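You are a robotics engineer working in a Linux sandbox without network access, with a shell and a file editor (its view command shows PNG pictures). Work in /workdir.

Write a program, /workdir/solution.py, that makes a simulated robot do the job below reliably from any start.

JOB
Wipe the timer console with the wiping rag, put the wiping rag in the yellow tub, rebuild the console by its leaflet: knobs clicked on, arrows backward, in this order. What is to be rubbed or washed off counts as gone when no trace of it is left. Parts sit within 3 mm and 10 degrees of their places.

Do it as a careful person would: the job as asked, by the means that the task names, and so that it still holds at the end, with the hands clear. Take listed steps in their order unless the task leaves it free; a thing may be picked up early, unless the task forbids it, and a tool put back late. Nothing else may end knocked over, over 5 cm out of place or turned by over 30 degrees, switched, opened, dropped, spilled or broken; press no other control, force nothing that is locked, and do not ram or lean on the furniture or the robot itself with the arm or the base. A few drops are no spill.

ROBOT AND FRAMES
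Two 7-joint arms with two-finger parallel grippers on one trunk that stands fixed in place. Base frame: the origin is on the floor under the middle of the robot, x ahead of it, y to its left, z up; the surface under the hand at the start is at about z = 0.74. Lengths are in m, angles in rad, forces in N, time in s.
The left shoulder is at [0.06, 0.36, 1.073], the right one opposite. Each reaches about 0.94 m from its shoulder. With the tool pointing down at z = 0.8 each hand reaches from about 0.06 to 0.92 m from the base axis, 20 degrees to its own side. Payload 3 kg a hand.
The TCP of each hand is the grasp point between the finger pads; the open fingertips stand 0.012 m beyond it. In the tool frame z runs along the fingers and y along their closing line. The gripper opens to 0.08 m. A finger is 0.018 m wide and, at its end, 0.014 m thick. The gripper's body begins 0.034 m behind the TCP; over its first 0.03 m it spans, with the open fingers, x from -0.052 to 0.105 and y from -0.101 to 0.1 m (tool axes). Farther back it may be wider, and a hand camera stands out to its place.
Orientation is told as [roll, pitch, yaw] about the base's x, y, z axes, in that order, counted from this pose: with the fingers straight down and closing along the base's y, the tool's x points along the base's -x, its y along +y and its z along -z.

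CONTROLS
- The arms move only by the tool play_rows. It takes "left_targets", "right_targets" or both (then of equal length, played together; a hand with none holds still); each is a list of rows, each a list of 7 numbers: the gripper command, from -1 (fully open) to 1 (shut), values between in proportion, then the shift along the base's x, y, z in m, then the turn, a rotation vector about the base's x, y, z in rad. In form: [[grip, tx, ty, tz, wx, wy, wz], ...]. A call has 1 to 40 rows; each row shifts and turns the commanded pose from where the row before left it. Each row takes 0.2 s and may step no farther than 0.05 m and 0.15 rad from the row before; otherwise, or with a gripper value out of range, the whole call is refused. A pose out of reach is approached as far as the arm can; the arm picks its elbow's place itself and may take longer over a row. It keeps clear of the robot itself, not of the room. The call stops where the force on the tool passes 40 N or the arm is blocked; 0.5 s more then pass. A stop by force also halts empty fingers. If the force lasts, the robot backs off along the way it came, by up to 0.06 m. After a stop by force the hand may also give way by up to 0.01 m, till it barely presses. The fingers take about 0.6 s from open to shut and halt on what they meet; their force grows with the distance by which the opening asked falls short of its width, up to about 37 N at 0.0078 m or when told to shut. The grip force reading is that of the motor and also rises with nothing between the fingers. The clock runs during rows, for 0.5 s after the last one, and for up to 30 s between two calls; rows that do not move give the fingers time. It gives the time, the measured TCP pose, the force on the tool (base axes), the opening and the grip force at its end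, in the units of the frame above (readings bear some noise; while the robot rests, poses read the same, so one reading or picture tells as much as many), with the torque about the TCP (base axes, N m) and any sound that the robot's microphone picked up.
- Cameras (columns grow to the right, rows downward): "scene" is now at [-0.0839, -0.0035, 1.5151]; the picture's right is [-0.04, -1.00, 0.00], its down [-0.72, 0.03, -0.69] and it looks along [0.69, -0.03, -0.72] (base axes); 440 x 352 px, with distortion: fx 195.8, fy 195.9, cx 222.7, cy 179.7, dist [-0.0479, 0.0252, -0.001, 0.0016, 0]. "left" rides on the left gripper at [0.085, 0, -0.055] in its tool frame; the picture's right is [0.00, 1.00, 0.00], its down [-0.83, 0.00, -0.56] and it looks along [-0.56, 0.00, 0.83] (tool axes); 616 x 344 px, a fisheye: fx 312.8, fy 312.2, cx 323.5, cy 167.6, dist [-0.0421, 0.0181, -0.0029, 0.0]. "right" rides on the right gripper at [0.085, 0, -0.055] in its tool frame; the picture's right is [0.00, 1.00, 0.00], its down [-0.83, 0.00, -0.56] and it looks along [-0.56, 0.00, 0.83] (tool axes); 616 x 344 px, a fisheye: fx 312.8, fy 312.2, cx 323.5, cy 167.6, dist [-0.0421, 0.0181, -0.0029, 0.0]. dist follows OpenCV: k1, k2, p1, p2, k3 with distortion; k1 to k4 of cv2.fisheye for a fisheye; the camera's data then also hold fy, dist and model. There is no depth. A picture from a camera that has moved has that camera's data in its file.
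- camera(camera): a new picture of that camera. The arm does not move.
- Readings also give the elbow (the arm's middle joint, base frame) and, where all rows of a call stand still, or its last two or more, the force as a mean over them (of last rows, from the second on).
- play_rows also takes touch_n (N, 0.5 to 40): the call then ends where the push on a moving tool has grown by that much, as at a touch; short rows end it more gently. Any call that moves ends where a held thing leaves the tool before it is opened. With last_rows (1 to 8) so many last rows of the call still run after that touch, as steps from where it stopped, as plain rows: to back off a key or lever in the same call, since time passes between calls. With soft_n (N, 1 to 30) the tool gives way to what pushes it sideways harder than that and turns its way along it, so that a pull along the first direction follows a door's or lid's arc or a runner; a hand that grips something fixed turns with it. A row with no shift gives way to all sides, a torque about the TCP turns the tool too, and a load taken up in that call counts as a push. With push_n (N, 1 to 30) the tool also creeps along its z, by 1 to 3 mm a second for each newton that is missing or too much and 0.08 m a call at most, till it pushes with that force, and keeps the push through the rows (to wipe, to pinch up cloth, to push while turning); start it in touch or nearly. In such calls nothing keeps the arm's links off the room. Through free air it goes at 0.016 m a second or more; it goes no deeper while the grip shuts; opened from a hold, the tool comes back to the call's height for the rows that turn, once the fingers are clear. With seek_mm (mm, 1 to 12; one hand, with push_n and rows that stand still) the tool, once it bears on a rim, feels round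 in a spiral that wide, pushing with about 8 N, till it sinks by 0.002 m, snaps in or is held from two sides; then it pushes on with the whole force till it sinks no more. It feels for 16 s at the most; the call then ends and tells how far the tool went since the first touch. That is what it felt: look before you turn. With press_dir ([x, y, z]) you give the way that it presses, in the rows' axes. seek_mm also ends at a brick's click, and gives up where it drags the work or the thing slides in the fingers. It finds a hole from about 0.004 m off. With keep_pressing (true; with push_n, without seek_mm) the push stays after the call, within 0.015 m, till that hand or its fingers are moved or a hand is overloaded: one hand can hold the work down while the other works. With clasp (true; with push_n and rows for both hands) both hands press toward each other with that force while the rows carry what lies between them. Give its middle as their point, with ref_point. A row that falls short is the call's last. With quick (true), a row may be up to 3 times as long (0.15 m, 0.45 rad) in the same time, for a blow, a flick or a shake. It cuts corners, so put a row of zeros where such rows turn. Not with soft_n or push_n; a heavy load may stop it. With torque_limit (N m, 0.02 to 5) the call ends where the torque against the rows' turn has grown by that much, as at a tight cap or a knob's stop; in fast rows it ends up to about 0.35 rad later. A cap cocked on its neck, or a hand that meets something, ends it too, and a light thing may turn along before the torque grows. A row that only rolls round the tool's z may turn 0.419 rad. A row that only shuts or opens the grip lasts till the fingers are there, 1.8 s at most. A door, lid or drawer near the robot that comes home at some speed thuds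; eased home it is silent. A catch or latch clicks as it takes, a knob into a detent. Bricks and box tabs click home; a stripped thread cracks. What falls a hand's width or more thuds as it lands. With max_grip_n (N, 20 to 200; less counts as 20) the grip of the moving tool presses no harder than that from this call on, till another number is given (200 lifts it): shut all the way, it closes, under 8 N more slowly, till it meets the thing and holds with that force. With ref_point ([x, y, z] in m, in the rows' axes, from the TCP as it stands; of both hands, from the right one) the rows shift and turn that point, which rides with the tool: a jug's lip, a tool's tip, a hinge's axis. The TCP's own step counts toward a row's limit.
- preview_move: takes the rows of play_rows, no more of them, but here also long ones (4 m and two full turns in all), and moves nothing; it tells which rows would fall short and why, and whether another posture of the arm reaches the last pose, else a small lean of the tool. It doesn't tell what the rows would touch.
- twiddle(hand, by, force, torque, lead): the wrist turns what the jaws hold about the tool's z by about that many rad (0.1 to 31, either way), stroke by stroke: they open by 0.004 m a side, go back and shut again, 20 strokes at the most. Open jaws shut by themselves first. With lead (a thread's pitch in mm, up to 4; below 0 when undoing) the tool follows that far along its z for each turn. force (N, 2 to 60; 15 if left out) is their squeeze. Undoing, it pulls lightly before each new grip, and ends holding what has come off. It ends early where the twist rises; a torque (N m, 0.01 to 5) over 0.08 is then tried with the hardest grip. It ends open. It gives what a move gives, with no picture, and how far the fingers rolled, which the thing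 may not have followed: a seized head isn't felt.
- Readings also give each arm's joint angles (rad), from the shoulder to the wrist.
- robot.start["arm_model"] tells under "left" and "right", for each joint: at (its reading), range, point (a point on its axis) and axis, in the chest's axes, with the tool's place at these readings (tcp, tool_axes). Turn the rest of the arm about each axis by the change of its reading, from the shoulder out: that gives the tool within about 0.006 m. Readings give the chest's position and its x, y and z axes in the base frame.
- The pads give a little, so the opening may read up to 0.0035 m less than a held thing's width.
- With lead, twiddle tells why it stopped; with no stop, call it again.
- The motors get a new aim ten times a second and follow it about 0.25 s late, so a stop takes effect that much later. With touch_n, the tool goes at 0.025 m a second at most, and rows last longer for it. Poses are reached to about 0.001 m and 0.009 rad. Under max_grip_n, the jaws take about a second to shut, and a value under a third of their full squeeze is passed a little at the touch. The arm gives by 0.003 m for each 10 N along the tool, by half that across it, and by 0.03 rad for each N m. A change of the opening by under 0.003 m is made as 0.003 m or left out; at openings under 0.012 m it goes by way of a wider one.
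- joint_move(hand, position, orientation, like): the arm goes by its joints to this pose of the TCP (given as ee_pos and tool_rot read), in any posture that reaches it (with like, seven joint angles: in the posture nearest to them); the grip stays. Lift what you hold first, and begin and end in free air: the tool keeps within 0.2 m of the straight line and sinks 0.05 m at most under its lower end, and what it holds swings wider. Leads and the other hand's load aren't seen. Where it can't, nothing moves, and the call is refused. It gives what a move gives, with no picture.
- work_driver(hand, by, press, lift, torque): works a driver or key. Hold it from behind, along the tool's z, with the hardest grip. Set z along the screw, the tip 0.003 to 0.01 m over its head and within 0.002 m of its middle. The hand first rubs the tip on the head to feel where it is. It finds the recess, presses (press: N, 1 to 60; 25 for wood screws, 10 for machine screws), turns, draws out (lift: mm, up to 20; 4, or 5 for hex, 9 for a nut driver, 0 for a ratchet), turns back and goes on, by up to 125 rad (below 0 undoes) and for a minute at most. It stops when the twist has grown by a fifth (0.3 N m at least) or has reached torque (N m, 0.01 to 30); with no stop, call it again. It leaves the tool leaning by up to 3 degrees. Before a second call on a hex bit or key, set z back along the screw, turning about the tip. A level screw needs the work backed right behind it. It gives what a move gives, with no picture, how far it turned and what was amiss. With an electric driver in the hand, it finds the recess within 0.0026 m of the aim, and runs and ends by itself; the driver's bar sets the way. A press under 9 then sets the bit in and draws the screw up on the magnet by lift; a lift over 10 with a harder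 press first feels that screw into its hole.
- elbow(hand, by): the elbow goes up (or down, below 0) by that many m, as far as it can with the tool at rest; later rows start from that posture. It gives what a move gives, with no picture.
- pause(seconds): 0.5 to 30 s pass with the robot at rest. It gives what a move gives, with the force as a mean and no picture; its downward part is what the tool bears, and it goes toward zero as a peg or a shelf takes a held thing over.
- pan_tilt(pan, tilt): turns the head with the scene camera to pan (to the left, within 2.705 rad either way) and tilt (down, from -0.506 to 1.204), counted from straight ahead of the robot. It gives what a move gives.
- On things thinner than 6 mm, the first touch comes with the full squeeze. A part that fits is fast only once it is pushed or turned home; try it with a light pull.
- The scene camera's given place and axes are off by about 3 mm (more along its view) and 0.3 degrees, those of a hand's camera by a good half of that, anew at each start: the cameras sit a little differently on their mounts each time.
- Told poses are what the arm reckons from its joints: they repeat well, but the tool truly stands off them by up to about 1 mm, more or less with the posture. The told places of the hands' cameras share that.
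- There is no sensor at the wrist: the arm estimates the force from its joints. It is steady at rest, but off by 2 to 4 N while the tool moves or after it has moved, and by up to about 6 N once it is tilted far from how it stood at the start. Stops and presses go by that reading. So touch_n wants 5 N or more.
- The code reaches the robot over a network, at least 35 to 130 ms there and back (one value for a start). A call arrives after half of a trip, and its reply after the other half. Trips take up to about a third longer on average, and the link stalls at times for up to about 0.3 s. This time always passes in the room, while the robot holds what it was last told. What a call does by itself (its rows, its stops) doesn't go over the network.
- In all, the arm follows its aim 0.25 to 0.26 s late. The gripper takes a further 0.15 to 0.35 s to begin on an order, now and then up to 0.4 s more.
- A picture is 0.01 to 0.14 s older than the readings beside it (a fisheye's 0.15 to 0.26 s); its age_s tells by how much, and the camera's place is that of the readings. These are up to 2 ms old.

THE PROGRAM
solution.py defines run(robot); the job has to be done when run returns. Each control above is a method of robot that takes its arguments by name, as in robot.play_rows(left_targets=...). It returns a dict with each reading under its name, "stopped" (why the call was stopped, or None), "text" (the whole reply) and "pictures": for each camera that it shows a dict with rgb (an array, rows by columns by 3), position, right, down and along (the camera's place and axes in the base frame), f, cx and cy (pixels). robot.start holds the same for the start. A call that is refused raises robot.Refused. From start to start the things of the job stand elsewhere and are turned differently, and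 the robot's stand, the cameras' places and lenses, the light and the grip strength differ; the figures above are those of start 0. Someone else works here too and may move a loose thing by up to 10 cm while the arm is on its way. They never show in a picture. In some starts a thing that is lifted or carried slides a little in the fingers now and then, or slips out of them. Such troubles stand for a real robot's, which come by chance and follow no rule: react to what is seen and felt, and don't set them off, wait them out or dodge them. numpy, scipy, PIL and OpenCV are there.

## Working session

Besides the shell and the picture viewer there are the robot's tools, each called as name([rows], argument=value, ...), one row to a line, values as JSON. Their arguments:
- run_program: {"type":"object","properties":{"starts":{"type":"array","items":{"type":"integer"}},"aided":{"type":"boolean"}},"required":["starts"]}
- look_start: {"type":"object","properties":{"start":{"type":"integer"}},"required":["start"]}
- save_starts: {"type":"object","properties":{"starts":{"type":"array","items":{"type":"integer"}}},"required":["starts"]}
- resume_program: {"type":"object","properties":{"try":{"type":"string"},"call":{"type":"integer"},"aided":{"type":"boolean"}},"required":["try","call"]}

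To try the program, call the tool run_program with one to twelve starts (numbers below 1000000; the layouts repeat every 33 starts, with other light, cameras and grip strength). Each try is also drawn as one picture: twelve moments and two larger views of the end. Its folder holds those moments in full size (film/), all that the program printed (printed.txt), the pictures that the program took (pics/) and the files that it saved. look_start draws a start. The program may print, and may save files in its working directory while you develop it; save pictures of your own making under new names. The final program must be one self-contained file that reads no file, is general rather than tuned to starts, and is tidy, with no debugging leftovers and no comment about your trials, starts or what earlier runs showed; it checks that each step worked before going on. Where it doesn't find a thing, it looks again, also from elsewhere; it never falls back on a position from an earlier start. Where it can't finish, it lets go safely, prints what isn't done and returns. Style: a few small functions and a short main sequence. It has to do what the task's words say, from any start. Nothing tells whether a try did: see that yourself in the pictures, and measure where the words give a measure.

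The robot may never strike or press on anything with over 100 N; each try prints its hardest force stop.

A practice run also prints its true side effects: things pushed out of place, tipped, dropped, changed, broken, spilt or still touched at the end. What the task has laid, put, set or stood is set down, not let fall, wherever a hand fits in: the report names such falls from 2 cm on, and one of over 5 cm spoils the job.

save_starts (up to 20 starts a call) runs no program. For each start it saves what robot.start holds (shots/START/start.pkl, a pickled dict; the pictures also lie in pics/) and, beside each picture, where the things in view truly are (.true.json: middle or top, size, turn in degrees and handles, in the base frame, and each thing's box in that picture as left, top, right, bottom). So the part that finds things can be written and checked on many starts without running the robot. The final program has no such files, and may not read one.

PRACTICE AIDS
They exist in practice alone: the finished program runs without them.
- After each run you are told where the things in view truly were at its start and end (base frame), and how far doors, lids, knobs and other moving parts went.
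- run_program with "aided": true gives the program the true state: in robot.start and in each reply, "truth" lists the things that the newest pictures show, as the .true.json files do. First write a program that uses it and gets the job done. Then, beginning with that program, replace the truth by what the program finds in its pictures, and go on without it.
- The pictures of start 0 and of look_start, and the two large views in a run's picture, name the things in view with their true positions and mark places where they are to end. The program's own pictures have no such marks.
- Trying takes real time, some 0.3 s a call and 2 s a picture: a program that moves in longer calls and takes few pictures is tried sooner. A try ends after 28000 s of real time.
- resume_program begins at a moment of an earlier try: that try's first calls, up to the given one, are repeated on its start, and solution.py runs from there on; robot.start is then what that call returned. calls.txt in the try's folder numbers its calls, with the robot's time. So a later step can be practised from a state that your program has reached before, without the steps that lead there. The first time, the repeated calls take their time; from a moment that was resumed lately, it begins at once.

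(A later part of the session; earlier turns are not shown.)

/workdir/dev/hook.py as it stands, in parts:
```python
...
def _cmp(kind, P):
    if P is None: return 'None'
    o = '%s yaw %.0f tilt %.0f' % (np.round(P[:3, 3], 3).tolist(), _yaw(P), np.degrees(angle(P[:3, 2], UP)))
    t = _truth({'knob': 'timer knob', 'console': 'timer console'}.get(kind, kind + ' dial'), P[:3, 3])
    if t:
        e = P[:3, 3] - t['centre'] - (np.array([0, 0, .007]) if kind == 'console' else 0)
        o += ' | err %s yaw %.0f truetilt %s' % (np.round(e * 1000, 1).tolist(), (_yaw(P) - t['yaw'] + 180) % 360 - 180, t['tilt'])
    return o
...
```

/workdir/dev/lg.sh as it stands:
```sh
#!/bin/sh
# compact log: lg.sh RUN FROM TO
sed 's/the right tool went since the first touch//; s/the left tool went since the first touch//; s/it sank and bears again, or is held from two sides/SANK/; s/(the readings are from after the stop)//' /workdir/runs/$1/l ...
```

run_program(starts=[114,115,117,118,119,121,122,123,125,126,129,130], aided=true)

```text
start 114: the program ran to its end; ended at 390 s after 226 calls; force stops 1, the hardest at 58 N; side effects: none; picture: runs/026_start114/film.png
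truly, at the start (base frame, m): wiping rag middle [0.62, 0.322, 0.756], its own corners [[0.69, 0.297, 0.742], [0.693, 0.375, 0.755], [0.551, 0.344, 0.741], [0.644, 0.331, 0.76]], 23% lying open; timer console middle [0.59, -0.3, 0.785], turned -90.0 degrees; rag tub top [0.59, 0.125, 0.744], turned -100.0 degrees; blue dial middle [0.778, -0.125, 0.756], turned 18.0 degrees; green dial middle [0.778, -0.035, 0.756], turned 123.0 degrees; red dial middle [0.747, -0.356, 0.756], turned 70.0 degrees; timer knob middle [0.764, -0.242, 0.763], turned 17.0 degrees; timer knob middle [0.748, -0.504, 0.763], turned -95.0 degrees; timer knob middle [0.743, -0.571, 0.763], turned 127.0 degrees; yellow tub middle [0.59, 0.125, 0.767], turned -100.0 degrees; console parts board middle [0.645, -0.3, 0.753], turned -90.0 degrees; yellow t-shirt middle [0.826, 0.156, 0.775], its own corners (two of the hem, then the upper outer ends) [[0.922, 0.17, 0.742], [0.835, 0.19, 0.742], [0.75, 0.223, 0.741], [0.865, 0.069, 0.741]], the middle of its top edge [0.74, 0.106, 0.749], 22% lying open
truly, at the end (base frame, m): wiping rag middle [0.589, 0.132, 0.761], its own corners [[0.642, 0.112, 0.745], [0.632, 0.175, 0.764], [0.623, 0.178, 0.745], [0.611, 0.135, 0.753]], 20% lying open; timer console middle [0.591, -0.299, 0.785], turned -90.0 degrees; rag tub top [0.59, 0.125, 0.744], turned -100.0 degrees; blue dial middle [0.597, -0.254, 0.796], turned -90.0 degrees; green dial middle [0.597, -0.339, 0.796], turned -90.0 degrees; red dial middle [0.597, -0.424, 0.796], turned -90.0 degrees; timer knob middle [0.597, -0.254, 0.812], turned -90.0 degrees; timer knob middle [0.597, -0.424, 0.812], turned -90.0 degrees; timer knob middle [0.597, -0.339, 0.812], turned -90.0 degrees;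 door middle [0.151, 0.772, 0.999], turned to 0.0 degrees (shut 0.0, open 100.0)
truly, parts that move: door turns from 0 (shut) to 100 (open) degrees: 0 at the start, 0 to 0 on the way, 0 at the end
[226] Done.
[226] calls 226 pictures 42 lowest elbow 1.108 cpu 31

start 115: the program ran to its end; ended at 383 s after 228 calls; force stops 0; side effects: none; picture: runs/026_start115/film.png
truly, at the start (base frame, m): wiping rag middle [0.67, 0.372, 0.756], its own corners [[0.74, 0.347, 0.742], [0.743, 0.425, 0.755], [0.601, 0.394, 0.741], [0.694, 0.382, 0.76]], 23% lying open; timer console middle [0.64, -0.25, 0.785], turned -90.0 degrees; rag tub top [0.624, 0.163, 0.744], turned -89.0 degrees; blue dial middle [0.78, -0.043, 0.756], turned 174.0 degrees; green dial middle [0.838, 0.053, 0.752], turned -124.0 degrees; red dial middle [0.756, -0.331, 0.756], turned 174.0 degrees; timer knob middle [0.815, -0.188, 0.763], turned -159.0 degrees; timer knob middle [0.734, -0.403, 0.763], turned 75.0 degrees; timer knob middle [0.786, -0.472, 0.763], turned -64.0 degrees; console parts board middle [0.695, -0.25, 0.753], turned -90.0 degrees; yellow tub middle [0.624, 0.163, 0.767], turned -89.0 degrees; console leaflet middle [0.965, -0.26, 0.873], turned -85.0 degrees; yellow t-shirt middle [0.876, 0.206, 0.775], its own corners (two of the hem, then the upper outer ends) [[0.971, 0.22, 0.742], [0.885, 0.24, 0.742], [0.799, 0.273, 0.741], [0.915, 0.119, 0.741]], the middle of its top edge [0.79, 0.156, 0.749], 22% lying open
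truly, at the end (base frame, m): wiping rag middle [0.616, 0.168, 0.761], its own corners [[0.676, 0.138, 0.747], [0.676, 0.202, 0.761], [0.639, 0.219, 0.745], [0.644, 0.167, 0.751]], 20% lying open; timer console middle [0.641, -0.249, 0.785], turned -90.0 degrees; rag tub top [0.624, 0.163, 0.744], turned -89.0 degrees; blue dial middle [0.646, -0.203, 0.796], turned -90.0 degrees; green dial middle [0.646, -0.288, 0.796], turned -90.0 degrees; red dial middle [0.646, -0.374, 0.796], turned -95.0 degrees; timer knob middle [0.647, -0.289, 0.812], turned -90.0 degrees; timer knob middle [0.647, -0.204, 0.812], turned -89.0 degrees; timer knob middle [0.647, -0.374, 0.812], turned -90.0 degrees; door middle [0.2, 0.822, 0.999], turned to 0.0 degrees (shut 0.0, open 100.0)
truly, parts that move: door turns from 0 (shut) to 100 (open) degrees: 0 at the start, 0 to 0 on the way, 0 at the end
[149] mount: the jaws missed the knob
[228] Done.
[228] calls 228 pictures 47 lowest elbow 1.0899 cpu 35

start 117: the program ran to its end; ended at 307 s after 183 calls; force stops 0; side effects: none; picture: runs/026_start117/film.png
truly, at the start (base frame, m): wiping rag middle [0.62, 0.322, 0.756], its own corners [[0.69, 0.297, 0.742], [0.693, 0.375, 0.755], [0.551, 0.344, 0.741], [0.644, 0.332, 0.76]], 23% lying open; timer console middle [0.59, -0.3, 0.785], turned -90.0 degrees; rag tub top [0.583, 0.13, 0.744], turned -90.0 degrees; blue dial middle [0.769, -0.149, 0.756], turned 150.0 degrees; green dial middle [0.732, -0.017, 0.756], turned -99.0 degrees; red dial middle [0.747, -0.371, 0.756], turned 171.0 degrees; timer knob middle [0.764, -0.26, 0.763], turned 68.0 degrees; timer knob middle [0.693, -0.446, 0.763], turned -24.0 degrees; timer knob middle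 [0.758, -0.519, 0.763], turned 80.0 degrees; console parts board middle [0.645, -0.3, 0.753], turned -90.0 degrees; yellow tub middle [0.583, 0.13, 0.767], turned -90.0 degrees; yellow t-shirt middle [0.826, 0.156, 0.775], its own corners (two of the hem, then the upper outer ends) [[0.921, 0.17, 0.742], [0.835, 0.19, 0.742], [0.749, 0.223, 0.741], [0.865, 0.069, 0.741]], the middle of its top edge [0.74, 0.106, 0.749], 22% lying open; console leaflet middle [0.92, -0.3, 0.873], turned -90.0 degrees
truly, at the end (base frame, m): wiping rag middle [0.572, 0.138, 0.762], its own corners [[0.622, 0.12, 0.747], [0.621, 0.182, 0.759], [0.584, 0.19, 0.745], [0.597, 0.141, 0.755]], 19% lying open; timer console middle [0.591, -0.3, 0.785], turned -90.0 degrees; rag tub top [0.583, 0.13, 0.744], turned -90.0 degrees; blue dial middle [0.597, -0.255, 0.796], turned -91.0 degrees; green dial middle [0.597, -0.34, 0.796], turned -90.0 degrees; red dial middle [0.597, -0.425, 0.796], turned -90.0 degrees; timer knob middle [0.597, -0.255, 0.812], turned -90.0 degrees; timer knob middle [0.597, -0.425, 0.812], turned -90.0 degrees; timer knob middle [0.597, -0.34, 0.812], turned -90.0 degrees; door middle [0.15, 0.772, 0.999], turned to 0.0 degrees (shut 0.0, open 100.0)
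truly, parts that move: door turns from 0 (shut) to 100 (open) degrees: 0 at the start, 0 to 0 on the way, 0 at the end
[183] Done.
[183] calls 183 pictures 38 lowest elbow 1.1421 cpu 27

start 118: the program ran to its end; ended at 321 s after 188 calls; force stops 0; side effects: none; picture: runs/026_start118/film.png
truly, at the start (base frame, m): wiping rag middle [0.62, 0.522, 0.756], its own corners [[0.69, 0.497, 0.742], [0.693, 0.575, 0.755], [0.551, 0.544, 0.741], [0.644, 0.532, 0.76]], 23% lying open; timer console middle [0.59, -0.1, 0.785], turned -90.0 degrees; rag tub top [0.608, 0.318, 0.744], turned -89.0 degrees; blue dial middle [0.756, 0.041, 0.756], turned -3.0 degrees; green dial middle [0.727, 0.166, 0.756], turned 88.0 degrees; red dial middle [0.747, -0.132, 0.756], turned -73.0 degrees; timer knob middle [0.754, -0.021, 0.763], turned 175.0 degrees; timer knob middle [0.714, -0.264, 0.763], turned 50.0 degrees; timer knob middle [0.796, -0.361, 0.751], turned -140.0 degrees; console parts board middle [0.645, -0.1, 0.753], turned -90.0 degrees; yellow tub middle [0.608, 0.318, 0.767], turned -89.0 degrees; yellow t-shirt middle [0.826, 0.356, 0.775], its own corners (two of the hem, then the upper outer ends) [[0.921, 0.37, 0.742], [0.835, 0.39, 0.742], [0.749, 0.423, 0.741], [0.865, 0.269, 0.741]], the middle of its top edge [0.74, 0.306, 0.749], 22% lying open
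truly, at the end (base frame, m): wiping rag middle [0.612, 0.328, 0.766], its own corners [[0.668, 0.299, 0.745], [0.667, 0.356, 0.761], [0.589, 0.339, 0.745], [0.64, 0.329, 0.785]], 16% lying open; timer console middle [0.59, -0.101, 0.785], turned -90.0 degrees; rag tub top [0.608, 0.318, 0.744], turned -89.0 degrees; blue dial middle [0.595, -0.057, 0.796], turned -90.0 degrees; green dial middle [0.595, -0.141, 0.796], turned -90.0 degrees; red dial middle [0.596, -0.226, 0.796], turned -89.0 degrees; timer knob middle [0.596, -0.141, 0.812], turned -90.0 degrees; timer knob middle [0.596, -0.226, 0.812], turned -90.0 degrees; timer knob middle [0.595, -0.056, 0.812], turned -97.0 degrees
[188] Done.
[188] calls 188 pictures 40 lowest elbow 1.1169 cpu 29

start 119: the program ran to its end; ended at 416 s after 235 calls; force stops 0; side effects: none; picture: runs/026_start119/film.png
truly, at the start (base frame, m): wiping rag middle [0.62, 0.422, 0.756], its own corners [[0.69, 0.397, 0.742], [0.693, 0.475, 0.755], [0.551, 0.444, 0.741], [0.644, 0.432, 0.76]], 23% lying open; timer console middle [0.59, -0.2, 0.785], turned -90.0 degrees; rag tub top [0.605, 0.224, 0.744], turned -94.0 degrees; blue dial middle [0.779, -0.047, 0.755], turned -92.0 degrees; green dial middle [0.861, 0.067, 0.744], turned -35.0 degrees; red dial middle [0.692, -0.2, 0.756], turned 86.0 degrees; timer knob middle [0.717, -0.116, 0.763], turned 72.0 degrees; timer knob middle [0.769, -0.322, 0.763], turned -144.0 degrees; timer knob middle [0.727, -0.499, 0.763], turned -130.0 degrees; yellow tub middle [0.605, 0.224, 0.767], turned -94.0 degrees; console parts board middle [0.645, -0.2, 0.753], turned -90.0 degrees; yellow t-shirt middle [0.826, 0.256, 0.775], its own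 corners (two of the hem, then the upper outer ends) [[0.921, 0.27, 0.742], [0.835, 0.29, 0.742], [0.749, 0.323, 0.741], [0.865, 0.169, 0.741]], the middle of its top edge [0.74, 0.206, 0.749], 22% lying open
truly, at the end (base frame, m): wiping rag middle [0.585, 0.202, 0.762], its own corners [[0.641, 0.158, 0.748], [0.669, 0.22, 0.761], [0.549, 0.292, 0.745], [0.617, 0.227, 0.758]], 22% lying open; timer console middle [0.59, -0.2, 0.785], turned -90.0 degrees; blue dial middle [0.596, -0.154, 0.796], turned -90.0 degrees; green dial middle [0.597, -0.24, 0.796], turned -90.0 degrees; red dial middle [0.597, -0.325, 0.796], turned -91.0 degrees; timer knob middle [0.596, -0.24, 0.812], turned -89.0 degrees; timer knob middle [0.596, -0.155, 0.812], turned -90.0 degrees; timer knob middle [0.597, -0.325, 0.812], turned -89.0 degrees; door middle [0.15, 0.872, 0.999], turned to 0.0 degrees (shut 0.0, open 100.0)
truly, parts that move: door turns from 0 (shut) to 100 (open) degrees: 0 at the start, 0 to 0 on the way, 0 at the end
[235] Done.
[235] calls 235 pictures 45 lowest elbow 1.078 cpu 34

start 121: the program ran to its end; ended at 339 s after 216 calls; force stops 0; side effects: none; picture: runs/026_start121/film.png
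truly, at the start (base frame, m): wiping rag middle [0.67, 0.422, 0.756], its own corners [[0.74, 0.397, 0.742], [0.743, 0.475, 0.755], [0.601, 0.444, 0.741], [0.694, 0.432, 0.76]], 23% lying open; timer console middle [0.64, -0.2, 0.785], turned -90.0 degrees; rag tub top [0.657, 0.204, 0.744], turned -90.0 degrees; blue dial middle [0.773, -0.05, 0.756], turned -55.0 degrees; green dial middle [0.697, 0.071, 0.756], turned -90.0 degrees; red dial middle [0.765, -0.246, 0.756], turned 108.0 degrees; timer knob middle [0.779, -0.148, 0.763], turned -31.0 degrees; timer knob middle [0.806, -0.338, 0.763], turned -167.0 degrees; timer knob middle [0.809, -0.447, 0.763], turned -34.0 degrees; yellow tub middle [0.657, 0.204, 0.767], turned -90.0 degrees; console parts board middle [0.695, -0.2, 0.753], turned -90.0 degrees; yellow t-shirt middle [0.876, 0.256, 0.775], its own corners (two of the hem, then the upper outer ends) [[0.971, 0.27, 0.742], [0.885, 0.29, 0.742], [0.799, 0.323, 0.741], [0.915, 0.169, 0.741]], the middle of its top edge [0.79, 0.206, 0.749], 22% lying open; console leaflet middle [0.974, -0.184, 0.873], turned -90.0 degrees
truly, at the end (base frame, m): wiping rag middle [0.661, 0.214, 0.763], its own corners [[0.714, 0.173, 0.748], [0.721, 0.24, 0.761], [0.67, 0.23, 0.745], [0.669, 0.224, 0.799]], 20% lying open; timer console middle [0.641, -0.2, 0.785], turned -90.0 degrees; rag tub top [0.657, 0.204, 0.744], turned -90.0 degrees; blue dial middle [0.647, -0.155, 0.796], turned -90.0 degrees; green dial middle [0.647, -0.24, 0.796], turned -91.0 degrees; red dial middle [0.647, -0.326, 0.796], turned -90.0 degrees; timer knob middle [0.647, -0.24, 0.812], turned -90.0 degrees; timer knob middle [0.647, -0.325, 0.812], turned -89.0 degrees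; timer knob middle [0.647, -0.155, 0.812], turned -90.0 degrees; door middle [0.2, 0.872, 0.999], turned to 0.0 degrees (shut 0.0, open 100.0)
truly, parts that move: door turns from 0 (shut) to 100 (open) degrees: 0 at the start, 0 to 0 on the way, 0 at the end
[137] mount: the knob slipped out of the hand
[216] Done.
[216] calls 216 pictures 47 lowest elbow 1.1051 cpu 34

start 122: the program ran to its end; ended at 394 s after 232 calls; force stops 0; side effects: none; picture: runs/026_start122/film.png
truly, at the start (base frame, m): wiping rag middle [0.67, 0.422, 0.756], its own corners [[0.74, 0.397, 0.742], [0.743, 0.475, 0.755], [0.601, 0.444, 0.741], [0.694, 0.431, 0.76]], 23% lying open; timer console middle [0.64, -0.2, 0.785], turned -90.0 degrees; rag tub top [0.638, 0.215, 0.744], turned -93.0 degrees; blue dial middle [0.83, -0.042, 0.755], turned 168.0 degrees; green dial middle [0.813, 0.041, 0.756], turned -134.0 degrees; red dial middle [0.787, -0.206, 0.756], turned -59.0 degrees; timer knob middle [0.809, -0.132, 0.763], turned 115.0 degrees; timer knob middle [0.751, -0.345, 0.763], turned -159.0 degrees; timer knob middle [0.694, -0.477, 0.763], turned -150.0 degrees; yellow tub middle [0.638, 0.215, 0.767], turned -93.0 degrees; console parts board middle [0.695, -0.2, 0.753], turned -90.0 degrees; yellow t-shirt middle [0.876, 0.256, 0.775], its own corners (two of the hem, then the upper outer ends) [[0.972, 0.27, 0.742], [0.885, 0.29, 0.742], [0.8, 0.323, 0.741], [0.915, 0.169, 0.741]], the middle of its top edge [0.79, 0.206, 0.749], 22% lying open
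truly, at the end (base frame, m): wiping rag middle [0.617, 0.212, 0.765], its own corners [[0.669, 0.152, 0.748], [0.712, 0.237, 0.761], [0.586, 0.271, 0.745], [0.606, 0.248, 0.768]], 21% lying open; timer console middle [0.641, -0.2, 0.785], turned -90.0 degrees; rag tub top [0.638, 0.215, 0.744], turned -93.0 degrees; blue dial middle [0.647, -0.155, 0.796], turned -90.0 degrees; green dial middle [0.647, -0.24, 0.796], turned -91.0 degrees; red dial middle [0.647, -0.325, 0.796], turned -90.0 degrees; timer knob middle [0.647, -0.155, 0.812], turned -90.0 degrees; timer knob middle [0.647, -0.325, 0.812], turned -89.0 degrees; timer knob middle [0.647, -0.24, 0.812], turned -90.0 degrees; door middle [0.201, 0.872, 0.999], turned to 0.0 degrees (shut 0.0, open 100.0)
truly, parts that move: door turns from 0 (shut) to 100 (open) degrees: 0 at the start, 0 to 0 on the way, 0 at the end
[232] Done.
[232] calls 232 pictures 44 lowest elbow 1.059 cpu 33

start 123: the program ran to its end; ended at 354 s after 205 calls; force stops 0; side effects: none; picture: runs/026_start123/film.png
truly, at the start (base frame, m): wiping rag middle [0.62, 0.422, 0.756], its own corners [[0.69, 0.397, 0.742], [0.693, 0.475, 0.755], [0.551, 0.444, 0.741], [0.644, 0.432, 0.76]], 23% lying open; timer console middle [0.59, -0.2, 0.785], turned -90.0 degrees; rag tub top [0.598, 0.22, 0.744], turned -94.0 degrees; blue dial middle [0.733, 0.006, 0.756], turned -84.0 degrees; green dial middle [0.774, 0.102, 0.754], turned -128.0 degrees; red dial middle [0.863, -0.491, 0.744], turned -15.0 degrees; timer knob middle [0.753, -0.13, 0.763], turned 143.0 degrees; timer knob middle [0.788, -0.343, 0.757], turned -94.0 degrees; timer knob middle [0.69, -0.378, 0.763], turned 31.0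 degrees; yellow tub middle [0.598, 0.22, 0.767], turned -94.0 degrees; console parts board middle [0.645, -0.2, 0.753], turned -90.0 degrees; yellow t-shirt middle [0.826, 0.256, 0.775], its own corners (two of the hem, then the upper outer ends) [[0.921, 0.27, 0.742], [0.835, 0.29, 0.742], [0.749, 0.323, 0.741], [0.865, 0.169, 0.741]], the middle of its top edge [0.74, 0.206, 0.749], 22% lying open; console leaflet middle [0.92, -0.2, 0.873], turned -90.0 degrees; teal t-shirt middle [0.739, -0.608, 0.769], its own corners (two of the hem, then the upper outer ends) [[0.794, -0.592, 0.741], [0.781, -0.655, 0.741], [0.747, -0.708, 0.742], [0.694, -0.592, 0.741]], the middle of its top edge [0.744, -0.662, 0.767], 21% lying open
truly, at the end (base frame, m): wiping rag middle [0.595, 0.227, 0.761], its own corners [[0.654, 0.205, 0.746], [0.642, 0.267, 0.762], [0.598, 0.264, 0.745], [0.621, 0.226, 0.752]], 19% lying open; timer console middle [0.591, -0.2, 0.785], turned -90.0 degrees; rag tub top [0.598, 0.22, 0.744], turned -94.0 degrees; blue dial middle [0.597, -0.155, 0.796], turned -89.0 degrees; green dial middle [0.596, -0.239, 0.796], turned -91.0 degrees; red dial middle [0.596, -0.325, 0.796], turned -93.0 degrees; timer knob middle [0.597, -0.155, 0.812], turned -89.0 degrees; timer knob middle [0.597, -0.24, 0.812], turned -90.0 degrees; timer knob middle [0.597, -0.325, 0.812], turned -90.0 degrees; door middle [0.15, 0.872, 0.999], turned to 0.0 degrees (shut 0.0, open 100.0)
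truly, parts that move: door turns from 0 (shut) to 100 (open) degrees: 0 at the start, 0 to 0 on the way, 0 at the end
[205] Done.
[205] calls 205 pictures 42 lowest elbow 1.0759 cpu 31

start 125: the program ran to its end; ended at 410 s after 242 calls; force stops 0; side effects: none; picture: runs/026_start125/film.png
truly, at the start (base frame, m): wiping rag middle [0.67, 0.422, 0.756], its own corners [[0.74, 0.397, 0.742], [0.743, 0.475, 0.755], [0.601, 0.444, 0.741], [0.694, 0.431, 0.76]], 23% lying open; timer console middle [0.64, -0.2, 0.785], turned -90.0 degrees; rag tub top [0.65, 0.229, 0.744], turned -102.0 degrees; blue dial middle [0.754, -0.2, 0.756], turned -93.0 degrees; green dial middle [0.832, -0.065, 0.754], turned 5.0 degrees; red dial middle [0.743, -0.287, 0.756], turned 87.0 degrees; timer knob middle [0.821, -0.184, 0.763], turned -55.0 degrees; timer knob middle [0.805, -0.35, 0.763], turned 17.0 degrees; timer knob middle [0.855, -0.444, 0.751], turned -59.0 degrees; yellow tub middle [0.65, 0.229, 0.767], turned -102.0 degrees; console parts board middle [0.695, -0.2, 0.753], turned -90.0 degrees; yellow t-shirt middle [0.876, 0.256, 0.775], its own corners (two of the hem, then the upper outer ends) [[0.972, 0.27, 0.742], [0.885, 0.29, 0.742], [0.8, 0.323, 0.741], [0.915, 0.169, 0.741]], the middle of its top edge [0.79, 0.206, 0.749], 22% lying open
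truly, at the end (base frame, m): wiping rag middle [0.644, 0.215, 0.758], its own corners [[0.715, 0.173, 0.746], [0.73, 0.256, 0.761], [0.655, 0.276, 0.745], [0.582, 0.16, 0.748]], 29% lying open; timer console middle [0.641, -0.199, 0.785], turned -90.0 degrees; rag tub top [0.65, 0.229, 0.744], turned -102.0 degrees; blue dial middle [0.647, -0.154, 0.796], turned -92.0 degrees; green dial middle [0.647, -0.239, 0.796], turned -90.0 degrees; red dial middle [0.647, -0.324, 0.796], turned -89.0 degrees; timer knob middle [0.647, -0.324, 0.812], turned -90.0 degrees; timer knob middle [0.647, -0.239, 0.812], turned -90.0 degrees; timer knob middle [0.647, -0.154, 0.812], turned -90.0 degrees; door middle [0.201, 0.872, 0.999], turned to 0.0 degrees (shut 0.0, open 100.0)
truly, parts that move: door turns from 0 (shut) to 100 (open) degrees: 0 at the start, 0 to 0 on the way, 0 at the end
[182] mount: the knob slipped out of the hand
[242] Done.
[242] calls 242 pictures 50 lowest elbow 1.0131 cpu 41

start 126: the program ran to its end; ended at 459 s after 255 calls; force stops 1, the hardest at 49 N; side effects: none; picture: runs/026_start126/film.png
truly, at the start (base frame, m): wiping rag middle [0.72, 0.422, 0.756], its own corners [[0.79, 0.397, 0.742], [0.793, 0.475, 0.755], [0.651, 0.444, 0.741], [0.744, 0.432, 0.76]], 23% lying open; timer console middle [0.69, -0.2, 0.785], turned -90.0 degrees; rag tub top [0.685, 0.216, 0.744], turned -90.0 degrees; blue dial middle [0.823, -0.05, 0.756], turned -55.0 degrees; green dial middle [0.869, 0.065, 0.756], turned 21.0 degrees; red dial middle [0.822, -0.23, 0.756], turned 171.0 degrees; timer knob middle [0.828, -0.159, 0.763], turned 156.0 degrees; timer knob middle [0.798, -0.349, 0.763], turned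 -43.0 degrees; timer knob middle [0.832, -0.497, 0.763], turned 11.0 degrees; yellow tub middle [0.685, 0.216, 0.767], turned -90.0 degrees; console parts board middle [0.745, -0.2, 0.753], turned -90.0 degrees; yellow t-shirt middle [0.926, 0.256, 0.775], its own corners (two of the hem, then the upper outer ends) [[1.021, 0.27, 0.742], [0.935, 0.29, 0.742], [0.849, 0.323, 0.741], [0.965, 0.169, 0.741]], the middle of its top edge [0.84, 0.206, 0.749], 22% lying open
truly, at the end (base frame, m): wiping rag middle [0.663, 0.2, 0.762], its own corners [[0.727, 0.16, 0.747], [0.753, 0.214, 0.759], [0.616, 0.276, 0.745], [0.676, 0.237, 0.762]], 23% lying open; timer console middle [0.69, -0.198, 0.785], turned -90.0 degrees; rag tub top [0.685, 0.216, 0.744], turned -90.0 degrees; blue dial middle [0.695, -0.152, 0.796], turned -90.0 degrees; green dial middle [0.696, -0.238, 0.796], turned -90.0 degrees; red dial middle [0.695, -0.323, 0.796], turned -90.0 degrees; timer knob middle [0.696, -0.153, 0.812], turned -90.0 degrees; timer knob middle [0.696, -0.238, 0.812], turned -90.0 degrees; timer knob middle [0.695, -0.323, 0.812], turned -90.0 degrees; door middle [0.25, 0.872, 0.999], turned to 0.0 degrees (shut 0.0, open 100.0)
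truly, parts that move: door turns from 0 (shut) to 100 (open) degrees: 0 at the start, 0 to 0 on the way, 0 at the end
[255] Done.
[255] calls 255 pictures 49 lowest elbow 1.0631 cpu 35

start 129: the program ran to its end; ended at 346 s after 191 calls; force stops 0; side effects: none; picture: runs/026_start129/film.png
truly, at the start (base frame, m): wiping rag middle [0.67, 0.372, 0.756], its own corners [[0.74, 0.347, 0.742], [0.743, 0.425, 0.755], [0.601, 0.394, 0.741], [0.694, 0.382, 0.76]], 23% lying open; timer console middle [0.64, -0.25, 0.785], turned -90.0 degrees; rag tub top [0.658, 0.174, 0.744], turned -83.0 degrees; blue dial middle [0.752, -0.12, 0.756], turned -176.0 degrees; green dial middle [0.783, 0.022, 0.756], turned 77.0 degrees; red dial middle [0.798, -0.336, 0.756], turned -143.0 degrees; timer knob middle [0.802, -0.221, 0.763], turned 81.0 degrees; timer knob middle [0.817, -0.417, 0.763], turned -87.0 degrees; timer knob middle [0.705, -0.534, 0.763], turned -48.0 degrees; yellow tub middle [0.658, 0.174, 0.767], turned -83.0 degrees; console parts board middle [0.695, -0.25, 0.753], turned -90.0 degrees; yellow t-shirt middle [0.876, 0.206, 0.775], its own corners (two of the hem, then the upper outer ends) [[0.971, 0.22, 0.742], [0.885, 0.24, 0.742], [0.799, 0.273, 0.741], [0.915, 0.119, 0.741]], the middle of its top edge [0.79, 0.156, 0.749], 22% lying open; console leaflet middle [0.97, -0.261, 0.873], turned -89.0 degrees
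truly, at the end (base frame, m): wiping rag middle [0.641, 0.161, 0.762], its own corners [[0.699, 0.119, 0.746], [0.726, 0.191, 0.76], [0.59, 0.202, 0.745], [0.674, 0.176, 0.771]], 21% lying open; timer console middle [0.641, -0.249, 0.785], turned -90.0 degrees; rag tub top [0.658, 0.174, 0.744], turned -83.0 degrees; blue dial middle [0.647, -0.203, 0.796], turned -97.0 degrees; green dial middle [0.646, -0.288, 0.796], turned -90.0 degrees; red dial middle [0.647, -0.374, 0.796], turned -90.0 degrees; timer knob middle [0.647, -0.204, 0.812], turned -90.0 degrees; timer knob middle [0.647, -0.374, 0.812], turned -90.0 degrees; timer knob middle [0.647, -0.289, 0.812], turned -90.0 degrees; door middle [0.2, 0.822, 0.999], turned to 0.0 degrees (shut 0.0, open 100.0)
truly, parts that move: door turns from 0 (shut) to 100 (open) degrees: 0 at the start, 0 to 0 on the way, 0 at the end
[191] Done.
[191] calls 191 pictures 39 lowest elbow 1.0579 cpu 27

start 130: the program ran to its end; ended at 648 s after 366 calls; force stops 4, the hardest at 40 N; side effects: none; picture: runs/026_start130/film.png
truly, at the start (base frame, m): wiping rag middle [0.72, 0.372, 0.756], its own corners [[0.79, 0.347, 0.742], [0.793, 0.425, 0.755], [0.651, 0.394, 0.741], [0.744, 0.382, 0.76]], 23% lying open; timer console middle [0.69, -0.25, 0.785], turned -90.0 degrees; rag tub top [0.686, 0.165, 0.744], turned -83.0 degrees; blue dial middle [0.832, -0.156, 0.756], turned 95.0 degrees; green dial middle [0.862, 0.007, 0.756], turned -65.0 degrees; red dial middle [0.863, -0.365, 0.756], turned -28.0 degrees; timer knob middle [0.893, -0.224, 0.751], turned 84.0 degrees; timer knob middle [0.831, -0.46, 0.763], turned 47.0 degrees; timer knob middle [0.753, -0.545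, 0.763], turned 140.0 degrees; yellow tub middle [0.686, 0.165, 0.767], turned -83.0 degrees
truly, at the end (base frame, m): wiping rag middle [0.683, 0.164, 0.762], its own corners [[0.713, 0.22, 0.746], [0.651, 0.195, 0.758], [0.639, 0.179, 0.745], [0.683, 0.189, 0.756]], 19% lying open; timer console middle [0.691, -0.249, 0.785], turned -90.0 degrees; rag tub top [0.686, 0.165, 0.744], turned -83.0 degrees; blue dial middle [0.697, -0.204, 0.796], turned -89.0 degrees; green dial middle [0.697, -0.289, 0.796], turned -90.0 degrees; red dial middle [0.697, -0.375, 0.796], turned -91.0 degrees; timer knob middle [0.697, -0.374, 0.812], turned -90.0 degrees; timer knob middle [0.697, -0.289, 0.812], turned -89.0 degrees; timer knob middle [0.697, -0.204, 0.812], turned -89.0 degrees; door middle [0.25, 0.822, 0.999], turned to 0.0 degrees (shut 0.0, open 100.0)
truly, parts that move: door turns from 0 (shut) to 100 (open) degrees: 0 at the start, 0 to 0 on the way, 0 at the end
[42] wipe: dust is left on the console
[167] mount: the green dial slipped out of the hand
[241] mount: the knob slipped out of the hand
[307] mount: the jaws missed the knob
[366] Done.
[366] calls 366 pictures 74 lowest elbow 1.038 cpu 57
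```

```bash
cd /workdir; python3 dev/sum.py '026_*'; F() { grep -v " console \| tub " | sed 's/{.touch_n.: \([0-9]*\)}/T\1/; s/truetilt/tt/'; }; echo 114; grep -B7 -A2 "limit at" runs/026_start114/log.txt | cut -c1-200 | F; echo 126;  grep -B7 -A2 "limit at" runs/026_start126/log.txt | cut -c1-200 | F; echo 130; dev/lg.sh 026_start130 13 100 170 | F; echo 118; grep -B11 "seated knob blue" runs/026_start118/log.txt | cut -c1-200 | F;  echo 129; grep -B11 "seated blue" runs/026_start129/log.txt | cut -c1-200 | F
```

```text
026_start114 L15 #21 ragl0.008 d0 tub[0.037] clingF #98 setdown 2 #136 setdown 1 #139 locerr5 #175 STOP58 #204 locerr8 #207 locerr8 #215 slid8(q0.092) #219 seek[-1,-2,-8]
026_start115 L16 #20 ragl0.0081 d0 tub[0.032] clingF #95 setdown 1 #114 seek[-1,0,-8] !!mount: the jaws missed the knob
026_start117 L18 #21 ragl0.0078 d0 tub[0.061] clingF
026_start118 L19 #20 ragl0.0083 d6 d0 tub[0.054] clingF #77 seek[-2,-2,-4] #182 seek[0,0,-7]
026_start119 L20 #20 ragl0.0067 d0 tub[0.071] clingT clingF #69 locerr20 #108 setdown 0 #147 setdown 1 #186 seek[-2,-1,-8] #229 seek[-1,-2,-8]
026_start121 L22 #21 ragl0.0076 d0 tub[0.096] clingF #103 locerr8 #116 slid5(q0.122) #120 seek[-1,0,-8] #137 heard: thud !!mount: the knob slipped out of the hand
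026_start122 L23 #21 ragl0.0065 d0 tub[0.037] clingT clingF #91 locerr5 #104 setdown 2 #128 none #147 setdown 2 #226 seek[-1,-2,-8]
026_start123 L24 #21 ragl0.0078 d8 d0 tub[0.083] clingF #163 setdown 0
026_start125 L26 #20 ragl0.007 d6 d0 tub[0.052] clingF #99 setdown 2 #136 seek[-1,0,-8] #157 seek[-3,0,-8] !!mount: the knob slipped out of the hand #232 slid6(q0.063)
026_start126 L27 #21 ragl0.007 d0 tub[0.075] clingT clingF #77 slid11(q0.133) #83 seek[-2,-2,-1] #90 seek?[-2,4,-1] #97 seek[-2,-1,0] #102 STOP49 #105 setdown 13 #151 setdown 0
026_start129 L30 #20 ragl0.0069 d0 tub[0.053] clingT clingF #80 seek[-1,0,-8]
026_start130 L31 #21 ragl0.0079 #26 STOP40 #31 STOP40 #37 STOP40 #42 STOP40 !!wipe: dust is left on the console clingF #70 ragr0.007 d2 d2 d2 tub[0.131] clingF #153 setdown 0 #167 heard: thud !!mount: the green dial slipped out of the hand #205 none !!mount: the knob slipped out of the hand #275 setdown 0 !!mount: the jaws missed the knob
114
 #168 t291 r T8 [0.7493, -0.5043, 0.7717] F [-1.0, -2.3, 0.5] w 0.0436 
#169 GRIP right knob [0.7493, -0.5043, 0.7718] yaw -4 pitch 0 roll -0 w 0.0116 slant -0
#171 in_hand knob [0.091] moved [0.4, -1.7, -0.8] [0.596, -0.423, 0.873] yaw -90 tilt 0 | err [0.8, -0.5, 0.4] yaw 0 tt 1
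#171 aim red [0.598, -0.4238, 0.8202] yaw 0 pitch -0 roll -0
 #173 t299 r T7 [0.5977, -0.4235, 0.8224] F [-0.5, -1.0, 0.0] w 0.0116 TOUCH
 #174 t302 r T20 [0.5982, -0.4236, 0.8223] F [-1.7, -0.6, 1.7] w 0.0116 TOUCH
 #175 t306 r T32 [0.5984, -0.4236, 0.8198] F [-5.2, -0.9, 4.9] w 0.0116 the force on the tool passed its limit at 58 N (the readings are from after the stop) heard: snap
#179 seated knob red True [0.407, 0.165] [0.598, -0.425, 0.812] yaw -90 tilt 0 | err [0.8, -1.1, 0.0] yaw 0 tt 0
126
 #90 t192 r {'push_n': 9, 'seek_mm': 4} [0.6938, -0.3217, 0.8044] F [1.6, 2.4, 9.9] w 0.0529  the right tool went since the first touch: [-0.0015, 0.0036, -0.0006]
#93 in_hand red [0.129] moved [-0.3, 0.2, 0.1] [0.697, -0.33, 0.857] yaw -90 tilt 0 | err [2.3, -3.8, 7.2] yaw 0 tt 2
#93 aim red [0.6943, -0.3232, 0.7977] yaw 121 pitch -2 roll 1
 #95 t199 r T7 [0.6952, -0.3231, 0.8051] F [-0.7, 1.2, 1.9] w 0.0529 TOUCH
 #96 t201 r {'push_n': 9} [0.6951, -0.323, 0.8046] F [-1.1, 0.5, 8.7] w 0.0529 
 #97 t206 r {'push_n': 9, 'seek_mm': 4} [0.6932, -0.3244, 0.8044] F [-0.5, 1.1, 1.5] w 0.0529 it sank and bears again, or is held from two sides the right tool went since the first touch: [-0.002, -0.
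 #102 t214 r T6 [0.4622, -0.0948, 0.754] F [-0.2, -1.2, 2.4] w 0.0529 the force on the tool passed its limit at 49 N (the readings are from after the stop)
#105 SET DOWN [0.4623, -0.0951, 0.8042] yaw 90 pitch -15 roll -0 tilt 13
#108 locate red [0.208] [0.462, -0.092, 0.745] yaw -121 tilt 0 | err [0.1, 1.7, 0.5] yaw 1 tt 0
130
 #20 t32 l T6 [0.7317, 0.3601, 0.7566] F [-2.4, -0.6, 3.1] w 0.08 TOUCH
#21 GRIP left rag [0.7317, 0.3602, 0.7575] yaw -45 pitch -0 roll 0 w 0.0079 slant 180
 #25 t46 l T6 [0.687, -0.0997, 0.8107] F [0.4, -0.1, 1.8] w 0.0076 TOUCH
 #26 t50 l {'push_n': 6} [0.6469, -0.065, 0.81] F [0.2, 0.8, 3.1] w 0.0076 the force on the tool passed its limit at 40 N 
 #30 t58 l T6 [0.6879, -0.0998, 0.8107] F [1.0, -1.2, 1.5] w 0.0076 TOUCH
 #31 t63 l {'push_n': 6} [0.6471, -0.0887, 0.8104] F [-2.0, 1.5, 3.1] w 0.0076 the force on the tool passed its limit at 40 N 
 #35 t70 l T6 [0.6882, -0.0997, 0.8107] F [-1.1, 0.5, 3.4] w 0.0076 TOUCH
 #36 t79 l {'push_n': 6} [0.663, -0.1069, 0.8099] F [0.4, -1.6, 4.8] w 0.0076 
 #37 t82 l {'push_n': 6} [0.6791, -0.0558, 0.8099] F [0.7, 1.2, 3.0] w 0.0076 the force on the tool passed its limit at 40 N 
 #41 t89 l T6 [0.687, -0.0995, 0.8106] F [-0.6, -1.4, 2.3] w 0.0076 TOUCH
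 #42 t93 l {'push_n': 6} [0.6472, -0.054, 0.8103] F [-0.9, -0.3, 3.2] w 0.0076 the force on the tool passed its limit at 40 N 
wipe: dust is left on the console
 #46 t102 l T6 [0.4601, -0.1, 0.7657] F [-1.6, 0.8, 0.9] w 0.0075 
#51 clings False [([0.469, -0.088, 0.757], 0.791)]
#62 survey True [0.688, -0.25, 0.792] yaw -90 tilt 0 | err [-2.3, -0.0, 0.0] yaw 0 tt 0 {'red': [[0.86, -0.36]], 'green': [[0.86, 0.01]], 'blue': [[0.83, -0.15], [0
 #69 t138 r T6 [0.4698, -0.1091, 0.7537] F [0.7, -0.8, 4.5] w 0.08 
#70 GRIP right rag [0.47, -0.109, 0.7539] yaw 75 pitch 0 roll -0 w 0.007 slant 180
 #74 t149 r T6 [0.6891, -0.0993, 0.8059] F [0.2, 0.5, 1.2] w 0.007 TOUCH
 #75 t158 r {'push_n': 6} [0.6642, -0.1054, 0.8057] F [1.3, -1.0, 5.2] w 0.007 
 #76 t166 r {'push_n': 6} [0.712, -0.1039, 0.8056] F [0.7, 2.2, 4.5] w 0.007 
 #77 t175 r {'push_n': 6} [0.7221, -0.0789, 0.8055] F [2.2, 0.6, 4.8] w 0.007 
 #78 t183 r {'push_n': 6} [0.7226, -0.1546, 0.8058] F [2.1, 0.8, 5.0] w 0.007 
 #79 t185 r {'push_n': 6} [0.6445, -0.1545, 0.8056] F [4.5, -1.4, 7.0] w 0.007 
#83 dusty 2
#86 dusty 2
#89 dusty 2
#93 sight_tub [0.131] [0.686 0.168] [[0.686, 0.165, 0.767]]
 #97 t220 r T6 [0.6861, 0.1673, 0.7783] F [2.1, -0.1, 0.7] w 0.0065 
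mount: the green dial slipped out of the hand
mount: the knob slipped out of the hand
mount: the jaws missed the knob
Done.
calls 366 pictures 74 lowest elbow 1.038 cpu 57
118
#174 GRIP right knob [0.7971, -0.3622, 0.7623] yaw 43 pitch -0 roll 10 w 0.031 slant -0
#176 in_hand knob [0.114] moved [-0.1, -0.3, 0.2] [0.596, -0.057, 0.871] yaw -82 tilt 2 | err [0.2, -0.7, 0.9] yaw 8 tt 7
#178 in_hand knob [0.104] moved [-0.0, -0.2, 0.0] [0.597, -0.058, 0.872] yaw -90 tilt 0 | err [0.1, -1.4, 1.0] yaw 8 tt 6
#178 aim blue [0.5956, -0.0584, 0.8221] yaw 83 pitch -2 roll 1
 #180 t305 r T7 [0.5956, -0.0591, 0.832] F [-0.3, 1.9, 1.4] w 0.0305 TOUCH
 #181 t307 r {'push_n': 9} [0.5956, -0.0584, 0.8313] F [-3.4, 0.3, 8.5] w 0.0305 
 #182 t310 r {'push_n': 9, 'seek_mm': 4} [0.5956, -0.0581, 0.8239] F [0.0, 0.8, 1.0] w 0.0305 it sank and bears again, or is held from two sides the right tool went since the first touch: [-0.0001, 0.
 #183 t313 r T20 [0.5954, -0.0578, 0.8226] F [-2.7, -0.3, 1.4] w 0.0305 TOUCH heard: snap
#187 seated knob blue True [0.262, 0.161] [0.596, -0.058, 0.812] yaw -90 tilt 0 | err [0.6, -1.7, -0.0] yaw 7 tt 0
129
#106 seated green green True [0.377, 0.114] [0.645, -0.29, 0.797] yaw -90 tilt 0 | err [-1.5, -1.4, 0.5] yaw 0 tt 0
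#109 locate blue [0.204] [0.751, -0.121, 0.756] yaw -177 tilt 0 | err [-0.9, -0.8, 0.5] yaw -1 tt 0
#112 locate blue [0.208, 0.208] [0.753, -0.119, 0.756] yaw -176 tilt 0 | err [0.8, 0.8, 0.5] yaw 0 tt 0
 #117 t228 r T8 [0.7527, -0.1187, 0.7659] F [2.0, -1.6, -1.6] w 0.0756 
#118 GRIP right blue [0.7527, -0.1187, 0.766] yaw 12 pitch 0 roll -0 w 0.0525 slant 0
#120 in_hand blue [0.11] moved [-0.0, 0.9, 0.8] [0.644, -0.206, 0.856] yaw -90 tilt 0 | err [-0.7, -0.0, -0.8] yaw 1 tt 0
#120 aim blue [0.6464, -0.2024, 0.8063] yaw 97 pitch 1 roll -0
 #122 t238 r T7 [0.6466, -0.2023, 0.813] F [1.0, -0.1, -1.8] w 0.0522 TOUCH
 #123 t240 r {'push_n': 9} [0.6469, -0.2029, 0.8058] F [-0.5, -2.9, 7.9] w 0.0517 
#127 seated blue blue True [0.276, 0.184] [0.645, -0.203, 0.796] yaw -90 tilt 0 | err [-1.6, 1.2, 0.5] yaw 7 tt 0
```

```bash
cd /workdir/dev; cat dust.py; python3 dust.py '026_start1[23]*'
```

```text
# flattened views of the console's open end in all dust checks
from lib import *
ims=[];lab=[]
for L in logs(sys.argv[1]):
    for v in L:
        if 'dust' in v:
            w=V(v); g=np.stack(np.meshgrid(np.linspace(-.222,-.07,228),np.linspace(.054,-.054,162)),-1)
            im=sample(w.image,w.project(place(v['console'],at_height(g,0))))
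            im=np.uint8(np.clip(im[:,:,::-1]/np.percentile(im,90)*200,0,255)).copy()
            first,last,half=OPEN_END; P=lattice(np.linspace(first + 0.009, last - 0.009, 7), np.linspace(0.009 - half, half - 0.009, 5))
            for p in P[v['dust']]: cv2.circle(im,(int((p[0]+.222)*1500),int((.054-p[1])*1500)),3,(0,0,255),1)
            ims.append(im); lab.append(f"{v['run']} #{v['n']}")
mont(ims,6,'/workdir/v/p.png',1.1,lab)
```

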